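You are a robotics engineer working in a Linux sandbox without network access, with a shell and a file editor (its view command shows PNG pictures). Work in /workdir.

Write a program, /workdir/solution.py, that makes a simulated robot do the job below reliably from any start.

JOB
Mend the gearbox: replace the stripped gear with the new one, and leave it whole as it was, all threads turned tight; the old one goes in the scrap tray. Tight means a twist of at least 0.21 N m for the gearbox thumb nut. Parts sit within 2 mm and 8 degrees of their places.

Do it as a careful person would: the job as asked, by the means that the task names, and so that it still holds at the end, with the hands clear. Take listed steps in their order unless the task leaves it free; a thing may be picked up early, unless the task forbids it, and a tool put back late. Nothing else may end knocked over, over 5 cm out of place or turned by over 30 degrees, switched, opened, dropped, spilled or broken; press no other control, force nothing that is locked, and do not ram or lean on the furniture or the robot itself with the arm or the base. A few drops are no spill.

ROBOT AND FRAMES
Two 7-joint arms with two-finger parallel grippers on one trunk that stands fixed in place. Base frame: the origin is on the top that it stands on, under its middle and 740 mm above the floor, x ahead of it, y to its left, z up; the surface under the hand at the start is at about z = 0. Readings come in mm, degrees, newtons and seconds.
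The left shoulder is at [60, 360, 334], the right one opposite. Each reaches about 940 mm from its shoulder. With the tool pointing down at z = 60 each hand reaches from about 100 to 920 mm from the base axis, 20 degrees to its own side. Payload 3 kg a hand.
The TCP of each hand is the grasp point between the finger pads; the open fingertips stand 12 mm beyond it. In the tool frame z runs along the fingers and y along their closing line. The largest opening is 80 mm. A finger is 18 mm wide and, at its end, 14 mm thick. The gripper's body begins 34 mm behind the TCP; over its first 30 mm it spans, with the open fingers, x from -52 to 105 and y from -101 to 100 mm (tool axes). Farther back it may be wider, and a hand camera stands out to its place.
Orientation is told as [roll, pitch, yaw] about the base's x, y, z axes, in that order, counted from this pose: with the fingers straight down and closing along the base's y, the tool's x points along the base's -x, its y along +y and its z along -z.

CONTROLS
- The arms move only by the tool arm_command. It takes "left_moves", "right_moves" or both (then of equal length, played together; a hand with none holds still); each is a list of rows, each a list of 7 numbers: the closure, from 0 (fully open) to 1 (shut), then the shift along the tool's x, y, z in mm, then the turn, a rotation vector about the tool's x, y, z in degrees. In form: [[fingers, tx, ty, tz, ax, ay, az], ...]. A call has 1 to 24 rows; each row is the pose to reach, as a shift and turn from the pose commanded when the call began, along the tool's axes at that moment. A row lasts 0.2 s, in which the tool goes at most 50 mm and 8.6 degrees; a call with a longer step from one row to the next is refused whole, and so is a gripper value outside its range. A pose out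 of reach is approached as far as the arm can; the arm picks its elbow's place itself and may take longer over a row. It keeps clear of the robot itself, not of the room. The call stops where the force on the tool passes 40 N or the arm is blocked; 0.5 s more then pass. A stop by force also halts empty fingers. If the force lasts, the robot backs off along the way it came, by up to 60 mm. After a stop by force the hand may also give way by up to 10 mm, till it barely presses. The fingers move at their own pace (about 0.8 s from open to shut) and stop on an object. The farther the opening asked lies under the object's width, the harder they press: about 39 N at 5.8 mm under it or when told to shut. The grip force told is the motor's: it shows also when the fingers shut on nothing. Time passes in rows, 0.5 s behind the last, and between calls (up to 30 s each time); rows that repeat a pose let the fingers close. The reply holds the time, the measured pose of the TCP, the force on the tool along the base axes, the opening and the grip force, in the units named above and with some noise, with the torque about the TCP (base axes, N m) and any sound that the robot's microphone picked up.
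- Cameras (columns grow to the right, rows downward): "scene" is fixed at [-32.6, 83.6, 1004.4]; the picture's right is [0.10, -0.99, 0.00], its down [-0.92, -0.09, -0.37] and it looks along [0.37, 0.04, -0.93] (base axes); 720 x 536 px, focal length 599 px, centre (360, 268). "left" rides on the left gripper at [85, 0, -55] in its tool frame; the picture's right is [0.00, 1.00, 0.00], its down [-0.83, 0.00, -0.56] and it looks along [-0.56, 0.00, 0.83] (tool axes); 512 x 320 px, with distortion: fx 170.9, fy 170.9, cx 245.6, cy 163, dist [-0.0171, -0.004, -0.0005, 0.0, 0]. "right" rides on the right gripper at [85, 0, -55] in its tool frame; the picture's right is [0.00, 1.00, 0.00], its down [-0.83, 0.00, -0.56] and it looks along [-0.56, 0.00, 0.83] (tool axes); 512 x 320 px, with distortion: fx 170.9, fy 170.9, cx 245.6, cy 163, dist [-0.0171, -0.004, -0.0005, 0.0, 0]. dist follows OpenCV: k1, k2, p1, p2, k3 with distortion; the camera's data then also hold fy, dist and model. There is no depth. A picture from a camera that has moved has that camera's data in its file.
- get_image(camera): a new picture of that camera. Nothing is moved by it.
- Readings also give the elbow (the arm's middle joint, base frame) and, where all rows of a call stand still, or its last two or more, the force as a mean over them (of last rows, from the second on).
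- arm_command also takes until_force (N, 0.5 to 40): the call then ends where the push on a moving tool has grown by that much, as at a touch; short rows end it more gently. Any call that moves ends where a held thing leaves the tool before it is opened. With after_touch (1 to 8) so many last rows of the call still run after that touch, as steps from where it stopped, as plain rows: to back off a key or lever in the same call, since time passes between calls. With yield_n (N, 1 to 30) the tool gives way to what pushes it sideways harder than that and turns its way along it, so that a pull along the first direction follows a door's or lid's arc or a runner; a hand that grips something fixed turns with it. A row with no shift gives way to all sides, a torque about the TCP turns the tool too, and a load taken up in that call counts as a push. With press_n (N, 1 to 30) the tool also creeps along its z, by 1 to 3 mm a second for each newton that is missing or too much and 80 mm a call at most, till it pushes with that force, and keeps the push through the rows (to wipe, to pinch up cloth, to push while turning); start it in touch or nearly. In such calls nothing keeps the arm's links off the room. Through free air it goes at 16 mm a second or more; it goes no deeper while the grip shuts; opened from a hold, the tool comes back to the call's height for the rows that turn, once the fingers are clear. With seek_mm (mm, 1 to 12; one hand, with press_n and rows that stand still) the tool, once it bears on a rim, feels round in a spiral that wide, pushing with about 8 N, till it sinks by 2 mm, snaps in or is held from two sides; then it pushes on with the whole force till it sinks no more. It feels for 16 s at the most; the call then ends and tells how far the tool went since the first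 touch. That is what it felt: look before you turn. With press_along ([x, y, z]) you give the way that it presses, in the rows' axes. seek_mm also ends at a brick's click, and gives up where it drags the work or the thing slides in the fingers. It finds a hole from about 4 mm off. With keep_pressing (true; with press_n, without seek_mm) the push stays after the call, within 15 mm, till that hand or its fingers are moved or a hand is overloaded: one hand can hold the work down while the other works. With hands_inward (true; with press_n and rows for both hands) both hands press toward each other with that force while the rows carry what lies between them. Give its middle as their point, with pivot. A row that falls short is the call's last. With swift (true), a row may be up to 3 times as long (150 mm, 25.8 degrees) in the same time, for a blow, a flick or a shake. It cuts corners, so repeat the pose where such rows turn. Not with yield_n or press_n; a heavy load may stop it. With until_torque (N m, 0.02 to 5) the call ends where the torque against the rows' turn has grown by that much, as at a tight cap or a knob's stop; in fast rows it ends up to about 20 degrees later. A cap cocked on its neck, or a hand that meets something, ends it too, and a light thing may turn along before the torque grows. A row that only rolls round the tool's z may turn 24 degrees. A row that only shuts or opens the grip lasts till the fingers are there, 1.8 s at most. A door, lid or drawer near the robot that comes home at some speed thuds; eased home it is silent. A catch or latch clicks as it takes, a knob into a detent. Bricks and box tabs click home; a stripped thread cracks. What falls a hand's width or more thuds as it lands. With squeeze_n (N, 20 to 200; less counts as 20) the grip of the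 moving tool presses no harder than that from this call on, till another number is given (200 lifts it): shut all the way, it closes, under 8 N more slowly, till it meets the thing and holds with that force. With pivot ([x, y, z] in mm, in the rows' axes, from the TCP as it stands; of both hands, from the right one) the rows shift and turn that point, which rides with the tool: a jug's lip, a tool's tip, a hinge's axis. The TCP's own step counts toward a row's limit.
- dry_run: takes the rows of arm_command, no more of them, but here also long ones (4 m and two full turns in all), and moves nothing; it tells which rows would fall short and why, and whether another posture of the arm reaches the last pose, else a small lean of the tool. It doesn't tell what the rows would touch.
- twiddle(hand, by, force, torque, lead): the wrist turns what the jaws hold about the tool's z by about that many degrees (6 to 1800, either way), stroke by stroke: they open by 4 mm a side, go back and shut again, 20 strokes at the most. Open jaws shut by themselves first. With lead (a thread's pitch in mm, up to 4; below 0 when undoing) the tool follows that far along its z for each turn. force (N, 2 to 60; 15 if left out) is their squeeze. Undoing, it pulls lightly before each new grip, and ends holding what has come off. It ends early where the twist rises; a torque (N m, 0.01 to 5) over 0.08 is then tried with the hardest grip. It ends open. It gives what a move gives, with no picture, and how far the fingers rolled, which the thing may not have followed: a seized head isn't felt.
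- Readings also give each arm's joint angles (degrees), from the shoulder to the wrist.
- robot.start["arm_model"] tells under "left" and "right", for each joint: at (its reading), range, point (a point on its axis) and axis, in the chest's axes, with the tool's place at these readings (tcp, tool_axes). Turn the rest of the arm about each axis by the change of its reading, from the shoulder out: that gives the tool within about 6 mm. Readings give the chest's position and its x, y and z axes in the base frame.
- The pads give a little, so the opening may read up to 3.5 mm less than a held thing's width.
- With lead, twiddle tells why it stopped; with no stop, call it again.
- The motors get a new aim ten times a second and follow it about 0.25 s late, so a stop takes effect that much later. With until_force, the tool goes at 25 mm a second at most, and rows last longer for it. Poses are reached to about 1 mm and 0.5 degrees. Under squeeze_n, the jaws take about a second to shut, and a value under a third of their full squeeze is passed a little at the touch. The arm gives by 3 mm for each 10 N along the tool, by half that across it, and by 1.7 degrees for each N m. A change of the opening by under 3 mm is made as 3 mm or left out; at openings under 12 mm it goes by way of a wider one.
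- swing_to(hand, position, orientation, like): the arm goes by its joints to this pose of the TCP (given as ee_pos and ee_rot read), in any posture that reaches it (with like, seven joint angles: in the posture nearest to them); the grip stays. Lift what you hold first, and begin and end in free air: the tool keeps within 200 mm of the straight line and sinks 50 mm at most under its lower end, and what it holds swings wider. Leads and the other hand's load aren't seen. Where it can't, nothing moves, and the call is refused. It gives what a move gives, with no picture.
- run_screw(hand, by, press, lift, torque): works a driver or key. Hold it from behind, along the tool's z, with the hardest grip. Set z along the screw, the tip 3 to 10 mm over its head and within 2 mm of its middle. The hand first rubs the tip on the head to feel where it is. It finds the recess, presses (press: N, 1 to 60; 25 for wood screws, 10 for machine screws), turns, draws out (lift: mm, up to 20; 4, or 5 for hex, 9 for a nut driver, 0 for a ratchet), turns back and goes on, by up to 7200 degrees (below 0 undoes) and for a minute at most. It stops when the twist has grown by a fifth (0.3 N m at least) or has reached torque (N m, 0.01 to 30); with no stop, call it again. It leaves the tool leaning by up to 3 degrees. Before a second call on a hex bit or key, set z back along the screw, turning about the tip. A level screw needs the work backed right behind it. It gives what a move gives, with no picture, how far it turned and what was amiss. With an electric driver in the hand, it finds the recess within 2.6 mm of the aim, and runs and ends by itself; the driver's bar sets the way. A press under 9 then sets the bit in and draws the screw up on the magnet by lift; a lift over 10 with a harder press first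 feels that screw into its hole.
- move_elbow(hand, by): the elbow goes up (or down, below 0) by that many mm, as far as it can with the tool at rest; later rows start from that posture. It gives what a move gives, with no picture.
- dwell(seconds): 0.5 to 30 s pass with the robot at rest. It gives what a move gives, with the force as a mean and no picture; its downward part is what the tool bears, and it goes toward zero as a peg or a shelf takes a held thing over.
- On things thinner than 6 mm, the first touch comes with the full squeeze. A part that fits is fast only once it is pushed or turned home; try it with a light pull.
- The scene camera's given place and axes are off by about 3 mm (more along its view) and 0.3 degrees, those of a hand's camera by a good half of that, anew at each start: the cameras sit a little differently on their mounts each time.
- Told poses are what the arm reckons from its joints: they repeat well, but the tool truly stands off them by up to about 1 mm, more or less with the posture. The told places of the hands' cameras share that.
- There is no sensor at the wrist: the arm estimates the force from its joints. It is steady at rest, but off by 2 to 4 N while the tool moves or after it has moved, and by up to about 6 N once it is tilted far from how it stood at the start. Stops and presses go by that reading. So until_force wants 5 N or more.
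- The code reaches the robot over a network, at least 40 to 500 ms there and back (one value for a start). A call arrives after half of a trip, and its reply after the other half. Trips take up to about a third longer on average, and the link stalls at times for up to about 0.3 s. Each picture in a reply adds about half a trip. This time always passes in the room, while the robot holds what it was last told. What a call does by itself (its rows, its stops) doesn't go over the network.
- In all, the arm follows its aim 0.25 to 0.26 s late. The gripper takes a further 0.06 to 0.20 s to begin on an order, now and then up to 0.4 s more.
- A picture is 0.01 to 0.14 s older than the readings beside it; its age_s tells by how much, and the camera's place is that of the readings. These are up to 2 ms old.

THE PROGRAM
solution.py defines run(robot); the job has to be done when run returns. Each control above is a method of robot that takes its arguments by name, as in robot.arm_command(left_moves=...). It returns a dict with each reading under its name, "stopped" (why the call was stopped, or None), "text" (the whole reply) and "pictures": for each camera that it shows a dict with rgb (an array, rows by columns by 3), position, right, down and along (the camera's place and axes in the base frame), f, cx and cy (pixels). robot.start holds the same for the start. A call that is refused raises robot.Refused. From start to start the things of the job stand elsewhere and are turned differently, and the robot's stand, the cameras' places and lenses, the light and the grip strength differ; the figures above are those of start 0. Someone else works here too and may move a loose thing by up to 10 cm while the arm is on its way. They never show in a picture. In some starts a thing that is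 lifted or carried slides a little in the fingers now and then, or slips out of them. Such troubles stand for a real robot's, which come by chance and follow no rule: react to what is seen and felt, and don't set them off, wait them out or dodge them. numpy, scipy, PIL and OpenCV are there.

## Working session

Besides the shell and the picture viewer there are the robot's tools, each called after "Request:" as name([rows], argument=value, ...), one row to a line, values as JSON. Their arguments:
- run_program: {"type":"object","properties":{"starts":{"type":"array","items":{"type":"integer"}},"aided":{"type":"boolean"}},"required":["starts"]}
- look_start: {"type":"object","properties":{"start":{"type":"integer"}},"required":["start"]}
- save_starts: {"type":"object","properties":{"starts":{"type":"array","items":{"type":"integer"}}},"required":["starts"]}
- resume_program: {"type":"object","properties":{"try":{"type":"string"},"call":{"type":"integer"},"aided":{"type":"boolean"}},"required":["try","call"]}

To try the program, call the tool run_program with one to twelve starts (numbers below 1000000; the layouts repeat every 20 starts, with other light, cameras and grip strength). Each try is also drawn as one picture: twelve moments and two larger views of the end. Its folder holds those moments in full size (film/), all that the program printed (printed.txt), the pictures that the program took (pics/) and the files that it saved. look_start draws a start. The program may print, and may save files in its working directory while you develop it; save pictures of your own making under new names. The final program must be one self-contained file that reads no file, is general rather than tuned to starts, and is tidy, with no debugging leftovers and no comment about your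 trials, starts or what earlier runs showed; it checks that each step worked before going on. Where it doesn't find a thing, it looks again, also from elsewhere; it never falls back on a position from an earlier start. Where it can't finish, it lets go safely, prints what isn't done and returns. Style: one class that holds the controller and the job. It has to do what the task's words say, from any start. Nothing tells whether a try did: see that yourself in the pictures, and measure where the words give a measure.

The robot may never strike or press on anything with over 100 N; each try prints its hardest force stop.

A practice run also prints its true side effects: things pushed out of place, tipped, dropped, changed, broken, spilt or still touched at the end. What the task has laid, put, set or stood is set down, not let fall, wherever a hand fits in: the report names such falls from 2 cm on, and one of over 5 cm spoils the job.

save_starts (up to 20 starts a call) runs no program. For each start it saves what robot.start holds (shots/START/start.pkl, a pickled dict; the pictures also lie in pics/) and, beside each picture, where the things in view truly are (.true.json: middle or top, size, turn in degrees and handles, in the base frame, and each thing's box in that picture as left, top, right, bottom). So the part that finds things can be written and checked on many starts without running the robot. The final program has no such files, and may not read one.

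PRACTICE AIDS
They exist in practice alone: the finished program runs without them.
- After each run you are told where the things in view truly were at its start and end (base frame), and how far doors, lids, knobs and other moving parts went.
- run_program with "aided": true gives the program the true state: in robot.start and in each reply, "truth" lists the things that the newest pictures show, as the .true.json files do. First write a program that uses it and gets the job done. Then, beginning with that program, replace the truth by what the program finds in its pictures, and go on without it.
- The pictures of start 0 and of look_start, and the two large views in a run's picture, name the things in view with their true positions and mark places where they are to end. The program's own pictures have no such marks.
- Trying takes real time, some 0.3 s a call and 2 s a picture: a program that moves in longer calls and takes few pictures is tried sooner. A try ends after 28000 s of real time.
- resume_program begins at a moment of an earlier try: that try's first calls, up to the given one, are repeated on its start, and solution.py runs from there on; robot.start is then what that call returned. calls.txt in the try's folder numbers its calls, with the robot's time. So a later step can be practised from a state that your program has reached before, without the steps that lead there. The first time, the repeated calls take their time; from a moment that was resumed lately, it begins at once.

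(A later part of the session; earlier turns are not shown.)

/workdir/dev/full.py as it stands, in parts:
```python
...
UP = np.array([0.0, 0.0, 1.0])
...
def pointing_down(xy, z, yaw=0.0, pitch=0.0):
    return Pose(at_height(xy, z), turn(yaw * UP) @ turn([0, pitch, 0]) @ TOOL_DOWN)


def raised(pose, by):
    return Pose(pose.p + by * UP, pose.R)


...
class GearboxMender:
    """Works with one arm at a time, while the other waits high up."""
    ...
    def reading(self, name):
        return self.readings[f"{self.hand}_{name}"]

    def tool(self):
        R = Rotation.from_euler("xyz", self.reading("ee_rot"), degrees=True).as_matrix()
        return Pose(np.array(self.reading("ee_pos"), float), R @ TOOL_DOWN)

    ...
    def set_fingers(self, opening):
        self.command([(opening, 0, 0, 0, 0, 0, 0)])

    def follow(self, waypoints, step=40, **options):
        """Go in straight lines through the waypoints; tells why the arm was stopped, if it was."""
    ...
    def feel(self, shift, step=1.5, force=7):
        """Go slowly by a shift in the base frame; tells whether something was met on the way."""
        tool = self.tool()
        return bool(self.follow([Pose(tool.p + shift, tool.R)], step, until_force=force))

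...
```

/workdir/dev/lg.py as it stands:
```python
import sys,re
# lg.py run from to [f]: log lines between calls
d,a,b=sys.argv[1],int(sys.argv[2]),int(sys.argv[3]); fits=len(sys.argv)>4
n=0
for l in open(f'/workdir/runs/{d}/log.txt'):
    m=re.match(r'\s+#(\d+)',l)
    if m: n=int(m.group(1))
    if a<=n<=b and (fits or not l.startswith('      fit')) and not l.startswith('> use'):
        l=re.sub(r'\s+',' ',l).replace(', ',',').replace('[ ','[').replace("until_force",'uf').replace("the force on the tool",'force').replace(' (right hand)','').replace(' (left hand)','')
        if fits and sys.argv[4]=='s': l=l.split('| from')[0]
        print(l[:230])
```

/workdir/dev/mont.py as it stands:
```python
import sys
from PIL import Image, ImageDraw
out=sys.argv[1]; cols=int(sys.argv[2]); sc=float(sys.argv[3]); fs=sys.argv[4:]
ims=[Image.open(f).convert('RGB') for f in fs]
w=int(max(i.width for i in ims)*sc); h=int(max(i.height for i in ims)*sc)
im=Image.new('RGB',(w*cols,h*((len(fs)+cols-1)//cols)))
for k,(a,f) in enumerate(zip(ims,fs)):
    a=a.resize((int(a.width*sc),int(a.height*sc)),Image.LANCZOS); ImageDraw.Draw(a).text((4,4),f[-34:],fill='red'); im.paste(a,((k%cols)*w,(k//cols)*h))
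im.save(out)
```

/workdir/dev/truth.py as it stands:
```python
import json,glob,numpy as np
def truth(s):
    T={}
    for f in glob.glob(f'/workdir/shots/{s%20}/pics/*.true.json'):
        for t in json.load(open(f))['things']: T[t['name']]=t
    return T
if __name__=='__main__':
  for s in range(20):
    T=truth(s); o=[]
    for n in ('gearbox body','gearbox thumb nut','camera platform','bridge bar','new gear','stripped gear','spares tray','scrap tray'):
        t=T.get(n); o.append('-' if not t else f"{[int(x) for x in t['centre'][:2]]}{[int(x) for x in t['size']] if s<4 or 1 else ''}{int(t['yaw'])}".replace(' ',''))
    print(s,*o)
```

Request:
run_program(starts=[1,3,8,4])

```text
start 1: the program ran to its end; ended at 407 s after 219 calls; force stops 0; side effects: none; picture: runs/016_start1/film.png
truly, at the start (base frame, mm): gearbox body middle [312.0, 3.0, 42.0], turned -88.0 degrees; camera platform middle [314.0, -37.0, 57.0], turned -88.0 degrees; new gear middle [314.0, -212.0, 15.0], turned -88.0 degrees; bridge bar middle [312.0, 15.0, 66.0], turned -88.0 degrees; gearbox thumb nut middle [312.0, 15.0, 77.0], turned -88.0 degrees; stripped gear middle [313.0, 15.0, 51.0], turned -88.0 degrees; pan scrap top [386.0, 247.0, 4.0], turned -91.0 degrees; gearbox leaflet middle [580.0, 55.0, 133.0], turned -91.0 degrees; scrap tray middle [386.0, 247.0, 15.0], turned -91.0 degrees
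truly, at the end (base frame, mm): gearbox body middle [312.0, 3.0, 42.0], turned -89.0 degrees; camera platform middle [313.0, -37.0, 57.0], turned -89.0 degrees; new gear middle [312.0, 15.0, 51.0], turned -74.0 degrees; bridge bar middle [312.0, 15.0, 66.0], turned -89.0 degrees; gearbox thumb nut middle [312.0, 15.0, 77.0], turned -12.0 degrees; stripped gear middle [383.0, 246.0, 15.0], turned 151.0 degrees; pan scrap top [386.0, 247.0, 4.0], turned -91.0 degrees
The gearbox is mended.
t 407.1 calls 219 emax 358.0 twists [-0.02, 0.01, -0.02, -0.04, 0.07, 0.51, 0.49, 0.42]

start 3: the program ran to its end; ended at 304 s after 173 calls; force stops 0; side effects: pan body is still touched; picture: runs/016_start3/film.png
truly, at the start (base frame, mm): gearbox body middle [200.0, 1.0, 42.0], turned -105.0 degrees; camera platform middle [189.0, -37.0, 57.0], turned -105.0 degrees; new gear middle [250.0, -265.0, 15.0], turned -90.0 degrees; bridge bar middle [203.0, 13.0, 66.0], turned -105.0 degrees; gearbox thumb nut middle [203.0, 13.0, 77.0], turned -105.0 degrees; stripped gear middle [204.0, 12.0, 51.0], turned -105.0 degrees; pan scrap top [286.0, 199.0, 4.0], turned -96.0 degrees; gearbox leaflet middle [538.0, 5.0, 133.0], turned -95.0 degrees; scrap tray middle [286.0, 199.0, 15.0], turned -96.0 degrees
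truly, at the end (base frame, mm): gearbox body middle [200.0, 1.0, 42.0], turned -105.0 degrees; camera platform middle [189.0, -37.0, 57.0], turned -105.0 degrees; new gear middle [203.0, 13.0, 51.0], turned -76.0 degrees; bridge bar middle [335.0, -23.0, 4.0], turned -105.0 degrees; gearbox thumb nut middle [317.0, -118.0, 7.0], turned -45.0 degrees; stripped gear middle [285.0, 193.0, 15.0], turned -136.0 degrees; pan scrap top [286.0, 199.0, 4.0], turned -96.0 degrees; gearbox leaflet middle [538.0, 5.0, 133.0], turned -95.0 degrees; scrap tray middle [286.0, 199.0, 15.0], turned -96.0 degrees; spares tray middle [285.0, -290.0, 6.0], turned -90.0 degrees
   at call 129
Trying again: the fingers met something beside the bridge bar.
   at call 137
Trying again: the fingers met something beside the bridge bar.
   at call 145
Trying again: the fingers met something beside the bridge bar.
   at call 155
Trying again: the fingers met something beside the bridge bar.
   at call 164
Trying again: the fingers met something beside the bridge bar.
   at call 173
ABORT the fingers met something beside the bridge bar
t 304.2 calls 173 emax 361.0 twists []

start 8: the program ran to its end; ended at 511 s after 231 calls; force stops 0; side effects: none; picture: runs/016_start8/film.png
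truly, at the start (base frame, mm): gearbox body middle [253.0, 83.0, 42.0], turned -107.0 degrees; camera platform middle [241.0, 45.0, 57.0], turned -107.0 degrees; new gear middle [300.0, -165.0, 15.0], turned -90.0 degrees; bridge bar middle [256.0, 95.0, 66.0], turned -107.0 degrees; gearbox thumb nut middle [256.0, 95.0, 77.0], turned -107.0 degrees; stripped gear middle [258.0, 94.0, 51.0], turned -107.0 degrees; pan scrap top [375.0, 280.0, 4.0], turned -93.0 degrees; gearbox leaflet middle [630.0, 97.0, 133.0], turned -91.0 degrees; spares tray middle [335.0, -190.0, 6.0], turned -90.0 degrees; scrap tray middle [375.0, 280.0, 15.0], turned -93.0 degrees
truly, at the end (base frame, mm): gearbox body middle [253.0, 83.0, 42.0], turned -107.0 degrees; camera platform middle [241.0, 45.0, 57.0], turned -107.0 degrees; new gear middle [256.0, 95.0, 51.0], turned -93.0 degrees; bridge bar middle [256.0, 95.0, 66.0], turned -107.0 degrees; gearbox thumb nut middle [256.0, 95.0, 77.0], turned -61.0 degrees; stripped gear middle [376.0, 274.0, 15.0], turned -144.0 degrees; pan scrap top [375.0, 280.0, 4.0], turned -93.0 degrees
   at call 66
Trying again: the bridge bar has slipped out of the fingers.
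The gearbox is mended.
t 510.4 calls 231 emax 359.1 twists [-0.47, -0.44, 0.0, 0.0, 0.08, 0.18, -0.08, 0.3]

start 4: the program ran to its end; ended at 408 s after 225 calls; force stops 0; side effects: none; picture: runs/016_start4/film.png
truly, at the start (base frame, mm): gearbox body middle [310.0, -142.0, 42.0], turned -81.0 degrees; camera platform middle [316.0, -182.0, 57.0], turned -81.0 degrees; new gear middle [339.0, -355.0, 15.0], turned -81.0 degrees; bridge bar middle [308.0, -131.0, 66.0], turned -81.0 degrees; gearbox thumb nut middle [308.0, -131.0, 77.0], turned -81.0 degrees; stripped gear middle [310.0, -130.0, 51.0], turned -81.0 degrees; pan scrap top [344.0, 127.0, 4.0], turned -108.0 degrees; gearbox leaflet middle [545.0, -18.0, 133.0], turned -91.0 degrees; spares tray middle [377.0, -375.0, 6.0], turned -81.0 degrees; scrap tray middle [344.0, 127.0, 15.0], turned -108.0 degrees
truly, at the end (base frame, mm): gearbox body middle [310.0, -142.0, 42.0], turned -81.0 degrees; camera platform middle [316.0, -182.0, 57.0], turned -81.0 degrees; new gear middle [308.0, -131.0, 51.0], turned -50.0 degrees; bridge bar middle [308.0, -131.0, 66.0], turned -81.0 degrees; gearbox thumb nut middle [203.0, 39.0, 14.0], turned 162.0 degrees; stripped gear middle [346.0, 124.0, 15.0], turned -147.0 degrees; pan scrap top [344.0, 127.0, 4.0], turned -108.0 degrees; scrap tray middle [344.0, 127.0, 15.0], turned -108.0 degrees; gearbox leaflet middle [545.0, -18.0, 133.0], turned -91.0 degrees
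   at call 150
Trying again: the thumb nut has slipped out of the fingers.
   at call 167
Trying again: the thumb nut was not found.
   at call 181
Trying again: the thumb nut was not found.
   at call 195
Trying again: the thumb nut was not found.
   at call 209
Trying again: the thumb nut was not found.
   at call 225
ABORT the thumb nut was not found
t 408.0 calls 225 emax 357.1 twists []
```

```bash
cd /workdir && python dev/lg.py 016_start3 119 138 | cut -c1-200; echo; python dev/lg.py 016_start8 62 76| cut -c1-200; echo; python dev/lg.py 016_start8 180 231 | awk '{print}' | cut -c1-120 | sed 's/F \[.*\] Tz/Tz/' | cut -c1-95
```

```text
 #119 t229 l n4 [207.8 -11. 120.3] [-0.2,0.1,-79.3] F [-0.9,0.7,-1.1] Tz -0.06 w 31.0 Ey 281 
 #120 look left w 31.0 tcp [207.8,-11.0,120.3] 
 = [203.1 13. 40.4] yaw 14.3 tilt 0.0 
> bring bridge bar gearbox 
> locate bridge bar 
 #121 t232 l n10 [359.8 -25.8 120. ] [0.0,0.0,-6.3] F [-1.1,-0.6,-0.4] Tz -0.02 w 31.0 Ey 258 
 #122 look left w 31.0 tcp [359.8,-25.8,120.0] 
 = [335.1 -22.4 0.9] yaw 75.0 tilt 0.7 
> pick bridge bar 
> reach_for bridge bar 
 #123 t233 l n1 [359.9 -25.9 119.9] [0.0,-0.1,-6.5] F [-0.9,-0.5,-0.8] Tz -0.02 w 40.0 Ey 258 
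 #124 t234 l n2 [335.3 -23.1 120.1] [0.0,0.5,-15.2] F [1.5,0.4,-0.6] Tz -0.06 w 40.0 Ey 262 
 #125 t238 l n17 {'uf': 14} [334.9 -22.7 38. ] [-0.1,1.0,-14.7] F [0.7,0.4,0.0] Tz 0.06 w 40.0 Ey 220 
 #126 look left w 40.0 tcp [334.9,-22.7,38.0] 
 #127 t239 l n1 [336.3 -21.6 37.7] [0.0,-0.1,-15.2] F [-0.2,0.8,-0.2] Tz -0.02 w 40.0 Ey 219 
 #128 t240 l n1 [335.8 -22.5 37.8] [0.0,-0.1,-15.3] F [-0.2,1.2,-0.5] Tz 0.03 w 40.0 Ey 218 
 #129 t242 l n10 {'uf': 8} [336.3 -22.7 20.1] [0.0,0.1,-15.3] F [1.1,0.8,-0.7] Tz 0.05 w 40.0 Ey 208 stopped in row 9: force changed by as much as was asked 
!! MISHAP the fingers met something beside the bridge bar 
> bring bridge bar gearbox 
> locate bridge bar 
 #130 t244 l n6 [359.4 -24.2 120. ] [-0.2,0.0,-5.8] F [-0.2,0.5,-1.0] Tz -0.05 w 40.0 Ey 258 
 #131 look left w 40.0 tcp [359.4,-24.2,120.0] 
 = [335.5 -22.5 1.1] yaw 74.9 tilt 0.7 
> pick bridge bar 
> reach_for bridge bar 
 #132 t245 l n1 [359.4 -24.2 120.2] [-0.2,0.0,-5.9] F [-0.2,0.5,-1.1] Tz -0.05 w 40.0 Ey 258 
 #133 t246 l n2 [335.8 -23.1 120. ] [-0.2,0.2,-15.2] F [1.0,0.2,-0.6] Tz 0.01 w 40.0 Ey 262 
 #134 t250 l n17 {'uf': 14} [335.6 -21.6 37.7] [0.3,0.9,-15.2] F [0.3,0.1,0.1] Tz -0.01 w 40.0 Ey 219 
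 #135 look left w 40.0 tcp [335.6,-21.6,37.7] 
 #136 t251 l n1 [336.2 -22.6 37.8] [-0.2,0.4,-15.2] F [-0.4,0.5,-0.1] Tz 0.03 w 40.0 Ey 219 
 #137 t254 l n11 {'uf': 8} [336.7 -23.4 16.9] [-0.2,0.9,-15.1] F [1.6,-1.2,-0.2] Tz 0.06 w 40.0 Ey 207 stopped in row 11: force changed by as much as was asked 
!! MISHAP the fingers met something beside the bridge bar 
> bring bridge bar gearbox 
> locate bridge bar 
 #138 t256 l n6 [358.6 -24. 119.1] [0.0,-0.9,-6.1] F [-0.2,0.6,-0.5] Tz 0.04 w 40.0 Ey 258 

 #62 look right w 30.6 tcp [256.6,94.0,100.7] 
 #63 t157 r n1 [256.4 94. 100.5] [-0.3,-0.4,-16.7] F [1.5,-2.8,-1.1] Tz 0.15 w 30.6 Ey -206 
 #64 t160 r n10 {'uf': 8} [256.8 93.9 75.2] [-0.3,-0.4,-16.7] F [1.3,-1.5,-1.1] Tz -0.04 w 30.6 Ey -188 
 #65 t161 r n1 [256.8 93.9 75.5] [-0.2,-0.4,-16.7] F [1.4,-1.5,-0.8] Tz -0.03 w 25.1 Ey -188 
> lift 
 #66 t163 r n9 {'uf': 12} [256.7 93.8 85.6] [-0.2,-0.4,-16.7] F [2.0,-3.1,-2.9] Tz 0.06 w 7.3 Ey -195 stopped in row 5: the held thing left the tool 
!! MISHAP the bridge bar has slipped out of the fingers 
 #67 t165 r n1 [256.7 93.8 85.5] [-0.2,-0.4,-16.7] F [1.9,-2.8,-3.1] Tz -0.01 w 36.3 Ey -195 
> bring bridge bar gearbox 
> locate bridge bar 
 #68 t168 r n14 [261.7 118.5 119.7] [-0.2,-0.1,78.7] F [0.1,-1.3,-2.1] Tz 0.08 w 36.3 Ey -214 
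 #69 look right w 36.3 tcp [261.7,118.5,119.7] 
 = [256.5 94.1 63.6] yaw 73.0 tilt 0.0 
> pick bridge bar 
> reach_for bridge bar 
 #70 t171 r n1 [261.7 118.4 119.8] [-0.2,-0.1,78.4] F [0.0,-1.3,-2.0] Tz 0.1 w 30.4 Ey -214 
 #71 t174 r n12 [256.5 94.3 120.2] [0.0,0.1,-17.1] F [0.6,-0.4,0.9] Tz -0.06 w 30.4 Ey -220 
 #72 t176 r n4 {'uf': 14} [256.4 93.6 100.3] [-0.1,0.1,-16.8] F [2.0,-1.7,-1.0] Tz 0.08 w 30.4 Ey -206 
 #73 look right w 30.4 tcp [256.4,93.6,100.3] 
 #74 t178 r n1 [256.4 93.7 100.5] [0.0,0.1,-16.8] F [2.0,-1.7,-1.0] Tz 0.09 w 30.4 Ey -207 
 #75 t181 r n10 {'uf': 8} [256.1 93.8 75.5] [0.0,0.1,-16.8] F [1.9,0.2,-1.5] Tz -0.13 w 30.4 Ey -189 
 #76 t182 r n1 [256.2 94.1 75.8] [0.0,0.1,-16.4] F [1.6,1.2,-1.6] Tz -0.18 w 25.1 Ey -189 
> lift 

 #180 t406 l n10 [256.3 95.4 91.4] [-0.3,-0.1,24.5] Tz -0.24 w 35.9 Ey 298 
 #181 t410 l n9 [255.9 94.9 90.9] [0.2,0.0,-155.7] Tz -0.27 w 26.8 Ey 299 
 #182 t413 l n10 [256. 95.2 90.9] [-0.1,0.1,24.6] Tz -0.12 w 35.6 Ey 297 
 #183 t417 l n9 [255.9 95.1 90.4] [0.2,-0.1,-155.5] Tz -0.21 w 26.8 Ey 298 
 #184 t420 l n10 [256.3 95.5 90. ] [-0.2,-0.2,24.7] Tz -0.25 w 35.6 Ey 297 
 #185 t423 l n9 [255.8 95.1 89.5] [0.2,-0.3,-155.5] Tz -0.31 w 26.8 Ey 297 
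 #186 t427 l n10 [256. 95.4 89.5] [-0.1,0.0,24.5] Tz -0.14 w 35.9 Ey 296 
 #187 t431 l n9 [255.6 95. 89.1] [0.1,-0.1,-155.4] Tz -0.33 w 26.6 Ey 297 
 #188 t435 l n10 [256.1 95.3 90.3] [-0.4,0.0,24.3] Tz -0.4 w 35.6 Ey 296 
 #189 t439 l n9 [255.8 95. 89.8] [0.2,0.0,-155.8] Tz -0.16 w 26.6 Ey 298 
 #190 t442 l n10 [256.9 94.8 87.4] [0.0,-0.1,24.7] Tz -0.09 w 35.6 Ey 295 
 #191 t446 l n9 [255.8 95.1 86.1] [0.2,0.0,-155.5] Tz -0.17 w 26.6 Ey 295 
 #192 t450 l n10 [256.3 95.1 88.3] [-0.5,0.0,24.5] Tz -0.22 w 35.6 Ey 296 
 #193 t453 l n9 [255.8 95.1 87.4] [0.1,-0.1,-155.4] Tz -0.21 w 26.8 Ey 296 
 #194 t456 l n10 [256.1 95. 87. ] [-0.3,0.0,24.8] Tz -0.23 w 35.9 Ey 295 
 #195 t459 l n9 [256. 95.2 86.2] [0.2,-0.3,-155.7] Tz -0.09 w 26.8 Ey 295 
 #196 t462 l n6 [256. 95.1 86.4] [0.1,-0.2,-65.3] Tz -0.25 w 35.9 Ey 295 
 #197 look left w 35.9 tcp [256.0,95.1,86.4] 
 = False 
> tighten 
> bring thumb nut gearbox 
> locate thumb nut 
 #198 t464 l n3 [267.4 71.5 119.7] [0.1,-0.1,-65.4] Tz -0.3 w 35.9 Ey 306 
 #199 look left w 35.9 tcp [267.4,71.5,119.7] 
 = [256.1 94.6 71.6] yaw 72.7 tilt 0.0 
> reach_for thumb nut 
 #200 t466 l n1 [266.9 72. 119.6] [0.1,-0.2,-65.5] Tz -0.25 w 35.9 Ey 306 
 #201 t469 l n7 [256.1 94.8 119.4] [-0.1,0.4,-17.3] Tz -0.27 w 35.9 Ey 313 
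 #202 t470 l n2 {'uf': 14} [255.8 94.8 111.8] [-0.2,0.0,-17.3] Tz -0.36 w 35.9 Ey 308 
 #203 look left w 35.9 tcp [255.8,94.8,111.8] 
 #204 t472 l n1 [256.2 94.5 110.9] [0.3,-0.2,-17.3] Tz -0.38 w 35.9 Ey 307 
 #205 t473 l n1 [256.2 94.6 110.9] [0.3,-0.2,-17.3] Tz -0.38 w 35.9 Ey 307 
 #206 t476 l n10 {'uf': 8} [255.8 94.4 85.7] [0.3,-0.2,-17.3] Tz -0.28 w 35.9 Ey 294 
 #207 t478 l n4 [255.5 94.3 85.2] [0.0,-0.2,24.6] Tz -0.2 w 35.9 Ey 294 
 #208 t479 l n1 [255.8 94.2 84.9] [0.0,-0.2,21.5] Tz -0.09 w 35.9 Ey 294 
 #209 t480 l n1 [255.9 94.2 84.8] [0.0,-0.2,18.3] Tz -0.21 w 35.9 Ey 294 
 #210 t482 l n1 [255.9 94.2 84.8] [0.0,-0.2,15.2] Tz -0.28 w 35.9 Ey 294 
 #211 t483 l n1 [255.9 94.2 84.8] [0.0,-0.2,12.5] Tz -0.28 w 35.9 Ey 294 
 #212 t484 l n1 [256. 94.2 84.8] [0.0,-0.2,9.5] Tz -0.35 w 35.9 Ey 294 
 #213 t485 l n1 [256. 94.3 84.7] [0.0,-0.2,6.3] Tz -0.34 w 35.9 Ey 294 
 #214 t486 l n1 [255.8 95.1 84.9] [0.1,-0.2,6.4] Tz -0.26 w 26.8 Ey 294 
 #215 t488 l n1 [255.7 95.1 84.8] [0.1,-0.1,-3.4] Tz -0.43 w 26.8 Ey 294 
 #216 t489 l n1 [255.7 95.2 84.8] [0.2,-0.1,-13.6] Tz -0.31 w 26.8 Ey 294 
 #217 t490 l n1 [255.7 95.2 84.8] [0.1,0.2,-23.5] Tz -0.23 w 26.8 Ey 294 
 #218 t491 l n1 [255.8 95.2 84.7] [0.0,0.2,-33.5] Tz -0.24 w 26.8 Ey 294 
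 #219 t492 l n1 [255.8 95.3 84.7] [0.0,0.1,-43.5] Tz -0.47 w 26.8 Ey 294 
 #220 t494 l n1 [256.1 94.9 84.8] [0.0,0.3,-53.4] Tz -0.44 w 26.8 Ey 294 
 #221 t495 l n1 [256.1 94.7 85. ] [0.1,-0.1,-63.3] Tz 0.0 w 26.4 Ey 294 
 #222 t496 l n1 [256.1 94.6 85. ] [0.1,-0.2,-66.4] Tz 0.0 w 26.4 Ey 294 
 #223 t497 l n1 [256.1 94.6 85.1] [0.0,0.1,-69.1] Tz 0.08 w 26.4 Ey 294 
 #224 t498 l n1 [256. 94.6 85.1] [0.1,0.0,-72.2] Tz 0.18 w 26.4 Ey 294 
 #225 t500 l n1 [256. 94.6 85.1] [0.1,-0.1,-75.0] Tz -0.08 w 26.4 Ey 294 
 #226 t501 l n1 [255.9 94.7 85.1] [0.1,-0.1,-77.9] Tz 0.3 w 26.4 Ey 294 
 #227 t502 l n1 [256. 94.7 85.1] [0.0,-0.1,-78.1] Tz -0.16 w 36.5 Ey 294 
> locate thumb nut 
 #228 t504 l n4 [266. 70.8 120.2] [0.2,0.3,-65.8] Tz -0.28 w 36.5 Ey 302 
 #229 look left w 36.5 tcp [266.0,70.8,120.2] 
 = [255.7 94.7 71.2] yaw 72.7 tilt 0.1 
 = True 
 #230 t507 l n4 [349.8 -0.2 170.2] [0.1,-0.2,-63.7] Tz -0.33 w 36.5 Ey 294 
 #231 t510 l swing_to [539.8 329.5 570.4] [0.1,0.0,0.1] Tz -0.22 w 36.5 Ey 354 
```

```bash
cd /workdir && python dev/lg.py 016_start4 144 156 s | cut -c1-200; ls runs/016_start4/pics | tail -22 | tr '\n' ' '
```

```text
 #144 t275 r n16 {'uf': 14} [197.7 17.5 40.6] [0.2,0.8,119.6] F [-1.7,-0.9,0.9] Tz -0.01 w 41.8 Ey -213 
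 #145 look right w 41.8 tcp [197.7,17.5,40.6] 
 fit thumb nut 2 q 0.97 [197.9 17.3 -0. ] yaw -150.0 tilt 0.4 
 #146 t276 r n1 [197.9 17.4 39.8] [0.0,0.1,120.1] F [-1.5,-1.1,0.8] Tz 0.09 w 41.8 Ey -213 
 #147 t279 r n11 {'uf': 8} [198. 17.4 14.8] [0.0,0.1,120.1] F [-0.5,-0.1,1.6] Tz 0.1 w 41.8 Ey -190 
 #148 t280 r n1 [197.9 17.3 14.8] [0.0,0.1,120.1] F [-0.8,-0.2,1.9] Tz 0.11 w 26.5 Ey -190 
> lift 
 #149 t282 r n6 {'uf': 12} [197.5 17.3 29.4] [0.0,0.1,120.1] F [-0.8,-0.4,-1.3] Tz 0.12 w 26.5 Ey -203 
 grasp [-0. 0. 14.8] [0. 0. 0.] 
> fit_on 
 #150 t283 r n19 [197.1 16.6 120.3] [-0.1,0.0,120.1] F [0.3,-1.1,-0.5] Tz 0.02 w 0.0 Ey -279 stopped in row 4: the held thing left the tool 
!! MISHAP the thumb nut has slipped out of the fingers 
 #151 t284 r n1 [197.3 16.7 120.2] [0.0,0.0,120.1] F [0.5,-1.0,-0.5] Tz 0.02 w 36.0 Ey -279 
> tighten 
> bring thumb nut gearbox 
> locate thumb nut 
 #152 t286 r n5 [200.7 41.5 120.3] [-0.1,0.2,82.0] F [-0.7,-1.2,0.6] Tz -0.13 w 36.0 Ey -265 
 #153 look right w 36.0 tcp [200.7,41.5,120.3] 
 fit thumb nut 1 q 0.53 [204.3 41.6 1.3] yaw 0.0 tilt 0.5 
 #154 t287 r n1 [200.6 41.2 120.2] [0.1,-0.2,82.1] F [-0.4,0.0,0.2] Tz -0.04 w 36.0 Ey -266 
 #155 look right w 36.0 tcp [200.6,41.2,120.2] 
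 fit thumb nut 1 q 0.50 [204. 42. 1.4] yaw 0.0 tilt 0.4 
 #156 t289 r n7 [180.3 35.6 119.2] [0.0,-0.1,132.2] F [1.4,-1.0,0.9] Tz 0.09 w 36.0 Ey -270 
244_right.json 244_right.png 246_right.json 246_right.png 249_right.json 249_right.png 251_right.json 251_right.png 253_right.json 253_right.png 255_right.json 255_right.png 257_right.json 257_right.png 259_right.json 259_right.png 261_right.json 261_right.png 264_right.json 264_right.png 266_right.json 266_right.png 
```

```bash
cd /workdir && cat dev/crop.py dev/ld.py; ls runs/016_start4/pics | grep png | sed -n '20,30p' | tr '\n' ' '; sed -n '150,160p' runs/016_start4/calls.txt | cut -c1-120
```

```text
import sys
from PIL import Image, ImageDraw
# crop.py out cols scale  file:x0,y0,x1,y1 ...
out=sys.argv[1]; cols=int(sys.argv[2]); sc=float(sys.argv[3])
ims=[]
for a in sys.argv[4:]:
    f,b=a.split(':'); b=[int(x) for x in b.split(',')]
    i=Image.open(f).convert('RGB').crop(b); i=i.resize((int(i.width*sc),int(i.height*sc)),Image.BICUBIC); ImageDraw.Draw(i).text((4,4),a[-34:],fill='red'); ims.append(i)
w=max(i.width for i in ims); h=max(i.height for i in ims)
im=Image.new('RGB',(w*cols,h*((len(ims)+cols-1)//cols)))
for k,a in enumerate(ims): im.paste(a,((k%cols)*w,(k//cols)*h))
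im.save(out)
import json, glob, numpy as np, cv2, sys
sys.path.insert(0,'/workdir/dev')
from PIL import Image
from core import *
from truth import truth
np.set_printoptions(precision=2,suppress=True,linewidth=200)
def raw(f):
    d=json.load(open(f[:-4]+'.json')); d['rgb']=np.array(Image.open(f).convert('RGB')); d['file']=f
    for k in ('position','right','down','along','dist'):
        if k in d: d[k]=np.array(d[k],float)
    return d
def mont(ims,out,cols):
    w=max(i.shape[1] for i in ims); h=max(i.shape[0] for i in ims)
    M=np.zeros((h*((len(ims)+cols-1)//cols),w*cols,3),np.uint8)
    for k,i in enumerate(ims): M[k//cols*h:k//cols*h+i.shape[0],k%cols*w:k%cols*w+i.shape[1]]=i
    Image.fromarray(M).save(out)
_a=np.radians(34.28); AT=np.array([[0,1,0],[-np.cos(_a),0,-np.sin(_a)],[-np.sin(_a),0,np.cos(_a)]])
RIG=Pose(np.array([85.,0,-55]),AT)
def load(f,w=80,m=np.zeros(6)):
    d=raw(f); R=np.array([d['right'],d['down'],d['along']]).T@AT
    return make_view(d,d['position']-R@RIG.p,RIG,m,w)
def overlay(v,items,sc=3,crop=True):
    P=[]
    for thing,pose in items:
        for s in thing.solids:
            if s.edges!='none' or len(thing.solids)==4: P.append(project(v,to_base(pose,at_height(outline(s)[0],s.top))))
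    px=np.concatenate(P)
    x0,y0=np.maximum(px.min(0)-15,0).astype(int) if crop else (0,0); x1,y1=(px.max(0)+15).astype(int) if crop else (512,320)
    im=cv2.resize(v['rgb'][y0:y1,x0:x1],None,fx=sc,fy=sc,interpolation=cv2.INTER_CUBIC).copy()
    for p in px: cv2.circle(im,tuple(np.round((p-[x0,y0]+.5)*sc-.5).astype(int)),1,(255,0,255),-1)
    return im
123_left.png 126_left.png 128_left.png 130_left.png 134_left.png 141_left.png 148_left.png 153_right.png 157_right.png 167_right.png 173_right.png 150 283.3 s arm_command
151 284.5 s arm_command
152 286.0 s arm_command
153 286.1 s get_image
154 287.0 s arm_command
155 287.1 s get_image
156 289.2 s arm_command
157 289.3 s get_image
158 293.6 s arm_command
159 293.7 s get_image
160 299.0 s arm_command
```

```bash
cd /workdir && ls runs/016_start4/pics/*.png | xargs -n1 basename | tr '\n' ' '; python dev/mont.py /tmp/a.png 2 1.3 runs/016_start4/pics/{173,175,177,179}_right.png 2>/dev/null || python dev/mont.py /tmp/a.png 2 1.3 $(ls runs/016_start4/pics/*_right.png | sed -n '24,27p')
```

```text
000_left.png 000_right.png 000_scene.png 004_right.png 007_right.png 009_right.png 012_right.png 014_right.png 019_right.png 062_right.png 073_right.png 075_right.png 080_right.png 093_right.png 095_right.png 099_right.png 109_right.png 116_right.png 121_left.png 123_left.png 126_left.png 128_left.png 130_left.png 134_left.png 141_left.png 148_left.png 153_right.png 157_right.png 167_right.png 173_right.png 175_right.png 179_right.png 188_right.png 190_right.png 192_right.png 194_right.png 197_right.png 199_right.png 201_right.png 203_right.png 205_right.png 207_right.png 210_right.png 212_right.png 214_right.png 216_right.png 219_right.png 221_right.png 223_right.png 225_right.png 227_right.png 229_right.png 231_right.png 234_right.png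 236_right.png 238_right.png 240_right.png 242_right.png 244_right.png 246_right.png 249_right.png 251_right.png 253_right.png 255_right.png 257_right.png 259_right.png 261_right.png 264_right.png 266_right.png 
```

View /tmp/a.png

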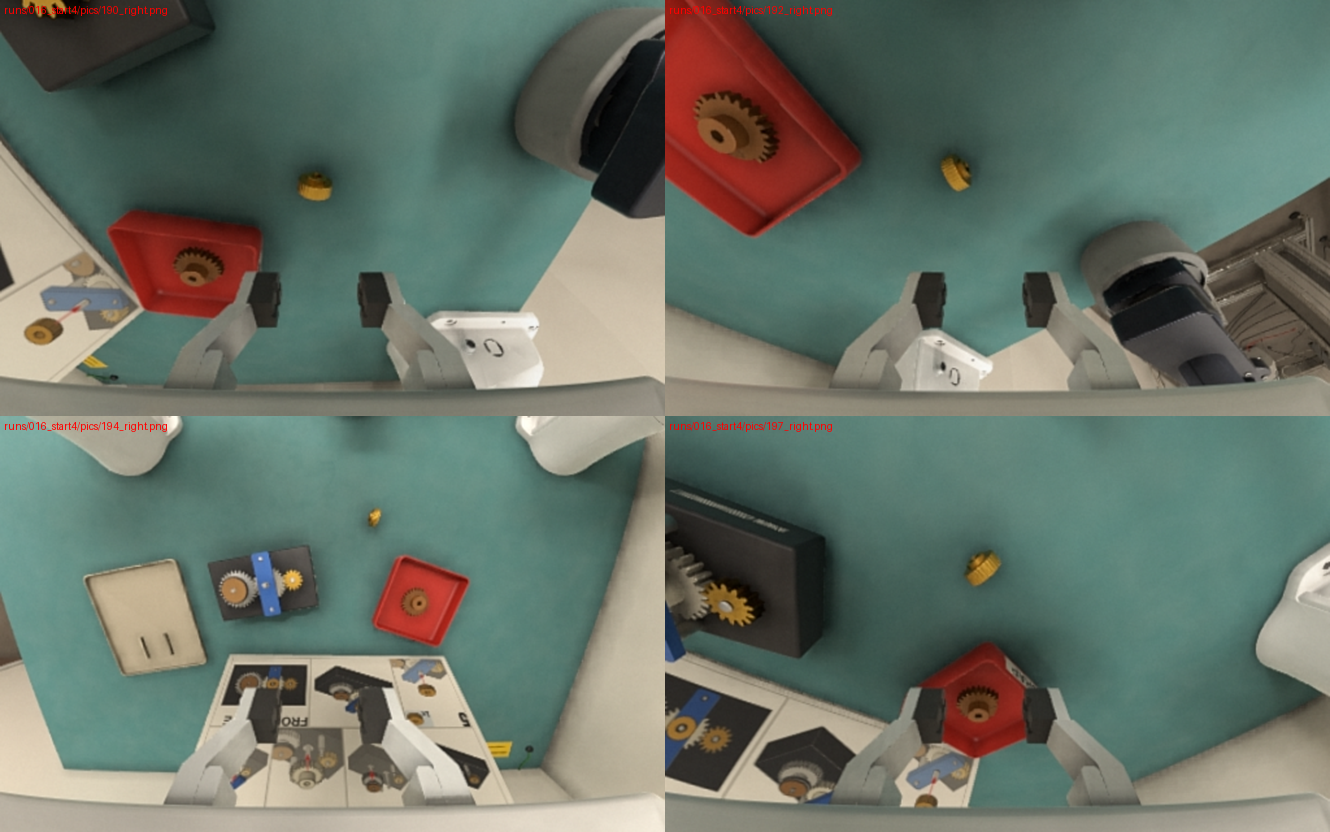

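```bash
cd /workdir && P=runs/016_start4/pics; python dev/crop.py /tmp/a.png 5 6 $P/190_right.png:218,120,268,165 $P/192_right.png:200,110,250,155 $P/197_right.png:220,95,270,140 $P/194_right.png:263,55,313,100 $P/199_right.png:220,110,270,155 $P/175_right.png:220,100,270,145 $P/179_right.png:220,135,270,180 $P/201_right.png:220,110,270,155 $P/203_right.png:220,110,270,155 $P/205_right.png:220,110,270,155; cat runs/016_start4/pics/190_right.json | head -c 600; python - <<'EOF'
import sys; sys.path.insert(0,'/workdir/dev')
from truth import *
print(truth(4)['gearbox thumb nut'])
EOF
```

```text
{"position": [187.2, -42.4, 175.7], "right": [-0.9907, 0.1361, 0.0011], "down": [0.1131, 0.8182, 0.5638], "along": [0.0758, 0.5587, -0.8259], "f": 170.9, "cx": 245.6, "cy": 163.0, "fy": 170.9, "dist": [-0.0171, -0.004, -0.0005, 0.0, 0], "model": "radial", "age_s": 0.024}{'name': 'gearbox thumb nut', 'centre': [308.0, -131.0, 77.0], 'size': [28.0, 28.0, 14.0], 'yaw': -81.0, 'tilt': 0, 'foot_top_z': [70.0, 84.0], 'box': [112, -52, 143, -19]}
```

View /tmp/a.png

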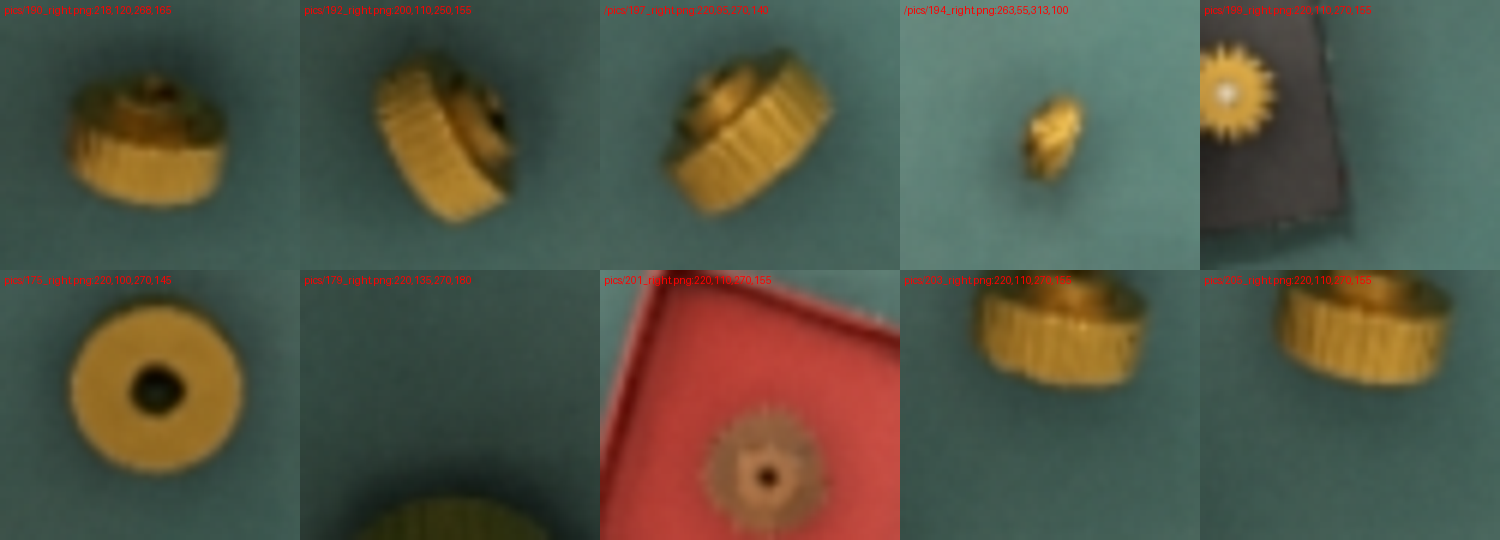

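```bash
cd /workdir && cat > dev/exp_lean.py <<'EOF'

# ---- experiment
np.set_printoptions(precision=1, suppress=True, linewidth=220)
def run(robot):
    d = GearboxMender(robot)
    d.hand = 'right'
    d.set_fingers(36)
    for yaw, xy, pitches in ((0, [450, -380], (0, 30, 45, 55, 65, 75, 0, -20, -28, -36, -44, -52)),):
        for pitch in pitches:
            d.follow([pointing_down(np.array(xy), 130, yaw, pitch)])
            d.follow([pointing_down(np.array(xy), 25 + abs(pitch) * 0.9 if pitch < 0 else 25 + max(pitch - 45, 0) * 1.8, yaw, pitch)], 10, until_force=9)
            met = d.feel((5 - d.tool().p[2]) * UP, 2.5, 7)
            print(pitch, met, d.tool().p, np.array(d.reading('ee_rot')), 'F', d.reading('contact_force'), 'T', d.reading('ft_torque'), 'J', np.round(d.reading('joint angles')).astype(int).tolist(), (d.readings['stopped'] or '')[14:70])
            d.follow([raised(d.tool(), 60)])
EOF
cat dev/full.py dev/exp_lean.py > solution.py
```

```text
(no output)
```

Request:
run_program(starts=[16])

```text
start 16: the program ran to its end; ended at 112 s after 51 calls; force stops 1, the hardest at 40 N; side effects: none; picture: runs/017_start16/film.png
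truly, at the start (base frame, mm): gearbox body middle [305.0, 100.0, 42.0], turned -90.0 degrees; camera platform middle [305.0, 60.0, 57.0], turned -90.0 degrees; new gear middle [300.0, -115.0, 15.0], turned -90.0 degrees; bridge bar middle [305.0, 112.0, 66.0], turned -90.0 degrees; gearbox thumb nut middle [305.0, 112.0, 77.0], turned -90.0 degrees; stripped gear middle [307.0, 112.0, 51.0], turned -90.0 degrees; pan scrap top [339.0, 365.0, 4.0], turned -92.0 degrees; gearbox leaflet middle [577.0, 55.0, 133.0], turned -85.0 degrees; scrap tray middle [339.0, 365.0, 15.0], turned -92.0 degrees; spares tray middle [335.0, -140.0, 6.0], turned -90.0 degrees
truly, at the end (base frame, mm): gearbox body middle [305.0, 100.0, 42.0], turned -90.0 degrees; camera platform middle [305.0, 60.0, 57.0], turned -90.0 degrees; new gear middle [300.0, -115.0, 15.0], turned -90.0 degrees; bridge bar middle [305.0, 112.0, 66.0], turned -90.0 degrees; gearbox thumb nut middle [305.0, 112.0, 77.0], turned -90.0 degrees; stripped gear middle [307.0, 112.0, 51.0], turned -90.0 degrees; pan scrap top [339.0, 365.0, 4.0], turned -92.0 degrees; spares tray middle [335.0, -140.0, 6.0], turned -90.0 degrees; scrap tray middle [339.0, 365.0, 15.0], turned -92.0 degrees
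0 True [ 450.4 -379.9   12.4] [0. 0. 0.] F [0.4, -1.4, -0.1] T [0.2, 0.03, 0.01] J [4, 22, -3, 154, 15, 4, -15]  7 (right hand): the force on the tool changed by as muc
30 True [ 451.6 -380.2   15.3] [-0.1 30.2 -0.1] F [-2.3, 0.2, 0.0] T [0.01, -0.22, 0.06] J [10, 28, -12, 134, 6, 49, -7]  7 (right hand): the force on the tool changed by as muc
45 True [ 448.9 -380.4   15.1] [ 0.  45.1 -0.1] F [-1.3, -0.9, 0.0] T [0.13, -0.14, -0.01] J [9, 36, -11, 122, 5, 68, -6]  6 (right hand): the force on the tool changed by as muc
55 True [ 450.1 -380.2   16.9] [-0.2 54.9 -0.2] F [-2.1, 0.0, 0.7] T [0.1, -0.27, 0.14] J [8, 42, -10, 114, 4, 81, -6]  13 (right hand): the force on the tool changed by as mu
65 True [ 450.4 -379.1   28.2] [ 0.  65.  -0.1] F [-1.3, -0.8, 2.1] T [0.19, -0.36, 0.18] J [7, 47, -9, 105, 3, 94, -6]  15 (right hand): the force on the tool changed by as mu
75 True [ 450.1 -379.8   38.9] [ 0.  75.2 -0.2] F [-0.5, 1.9, -0.1] T [0.04, -0.16, 0.3] J [6, 52, -8, 97, 2, 106, -5]  18 (right hand): the force on the tool changed by as mu
0 True [ 449.4 -379.3   12.5] [0.2 0.1 0. ] F [-1.3, 0.7, -0.7] T [0.02, -0.02, -0.15] J [2, 22, -2, 154, 12, 4, -12]  7 (right hand): the force on the tool passed its limit 
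-20 True [ 450.5 -379.8   14.5] [  0.  -19.7   0. ] F [-1.7, 1.1, -2.4] T [-0.03, -0.2, -0.17] J [26, 27, -19, 141, 143, 8, -132]  13 (right hand): the force on the tool changed by as mu
-28 True [ 449.3 -379.    15. ] [  0.2 -28.2  -0.1] F [-0.4, 1.0, -0.5] T [-0.1, -0.06, -0.13] J [33, 26, -27, 145, 158, 18, -146]  17 (right hand): the force on the tool changed by as mu
-36 True [ 450.3 -381.4   16.6] [ -0.1 -36.1   0. ] F [-1.6, 0.3, -0.2] T [-0.06, -0.15, -0.18] J [59, 35, -48, 151, 160, 33, -135]  18 (right hand): the force on the tool changed by as mu
-44 False [ 451.3 -380.    35. ] [  0.4 -43.7  -0.4] F [-2.0, 1.9, 0.4] T [-0.22, -0.03, -0.3] J [90, 61, -61, 158, 163, 48, -104] 
-52 False [ 450.6 -381.4  108.2] [  0.2 -51.8  -0.2] F [0.4, 1.3, 0.0] T [-0.17, 0.1, -0.1] J [102, 57, -74, 165, 164, 47, -106]
```

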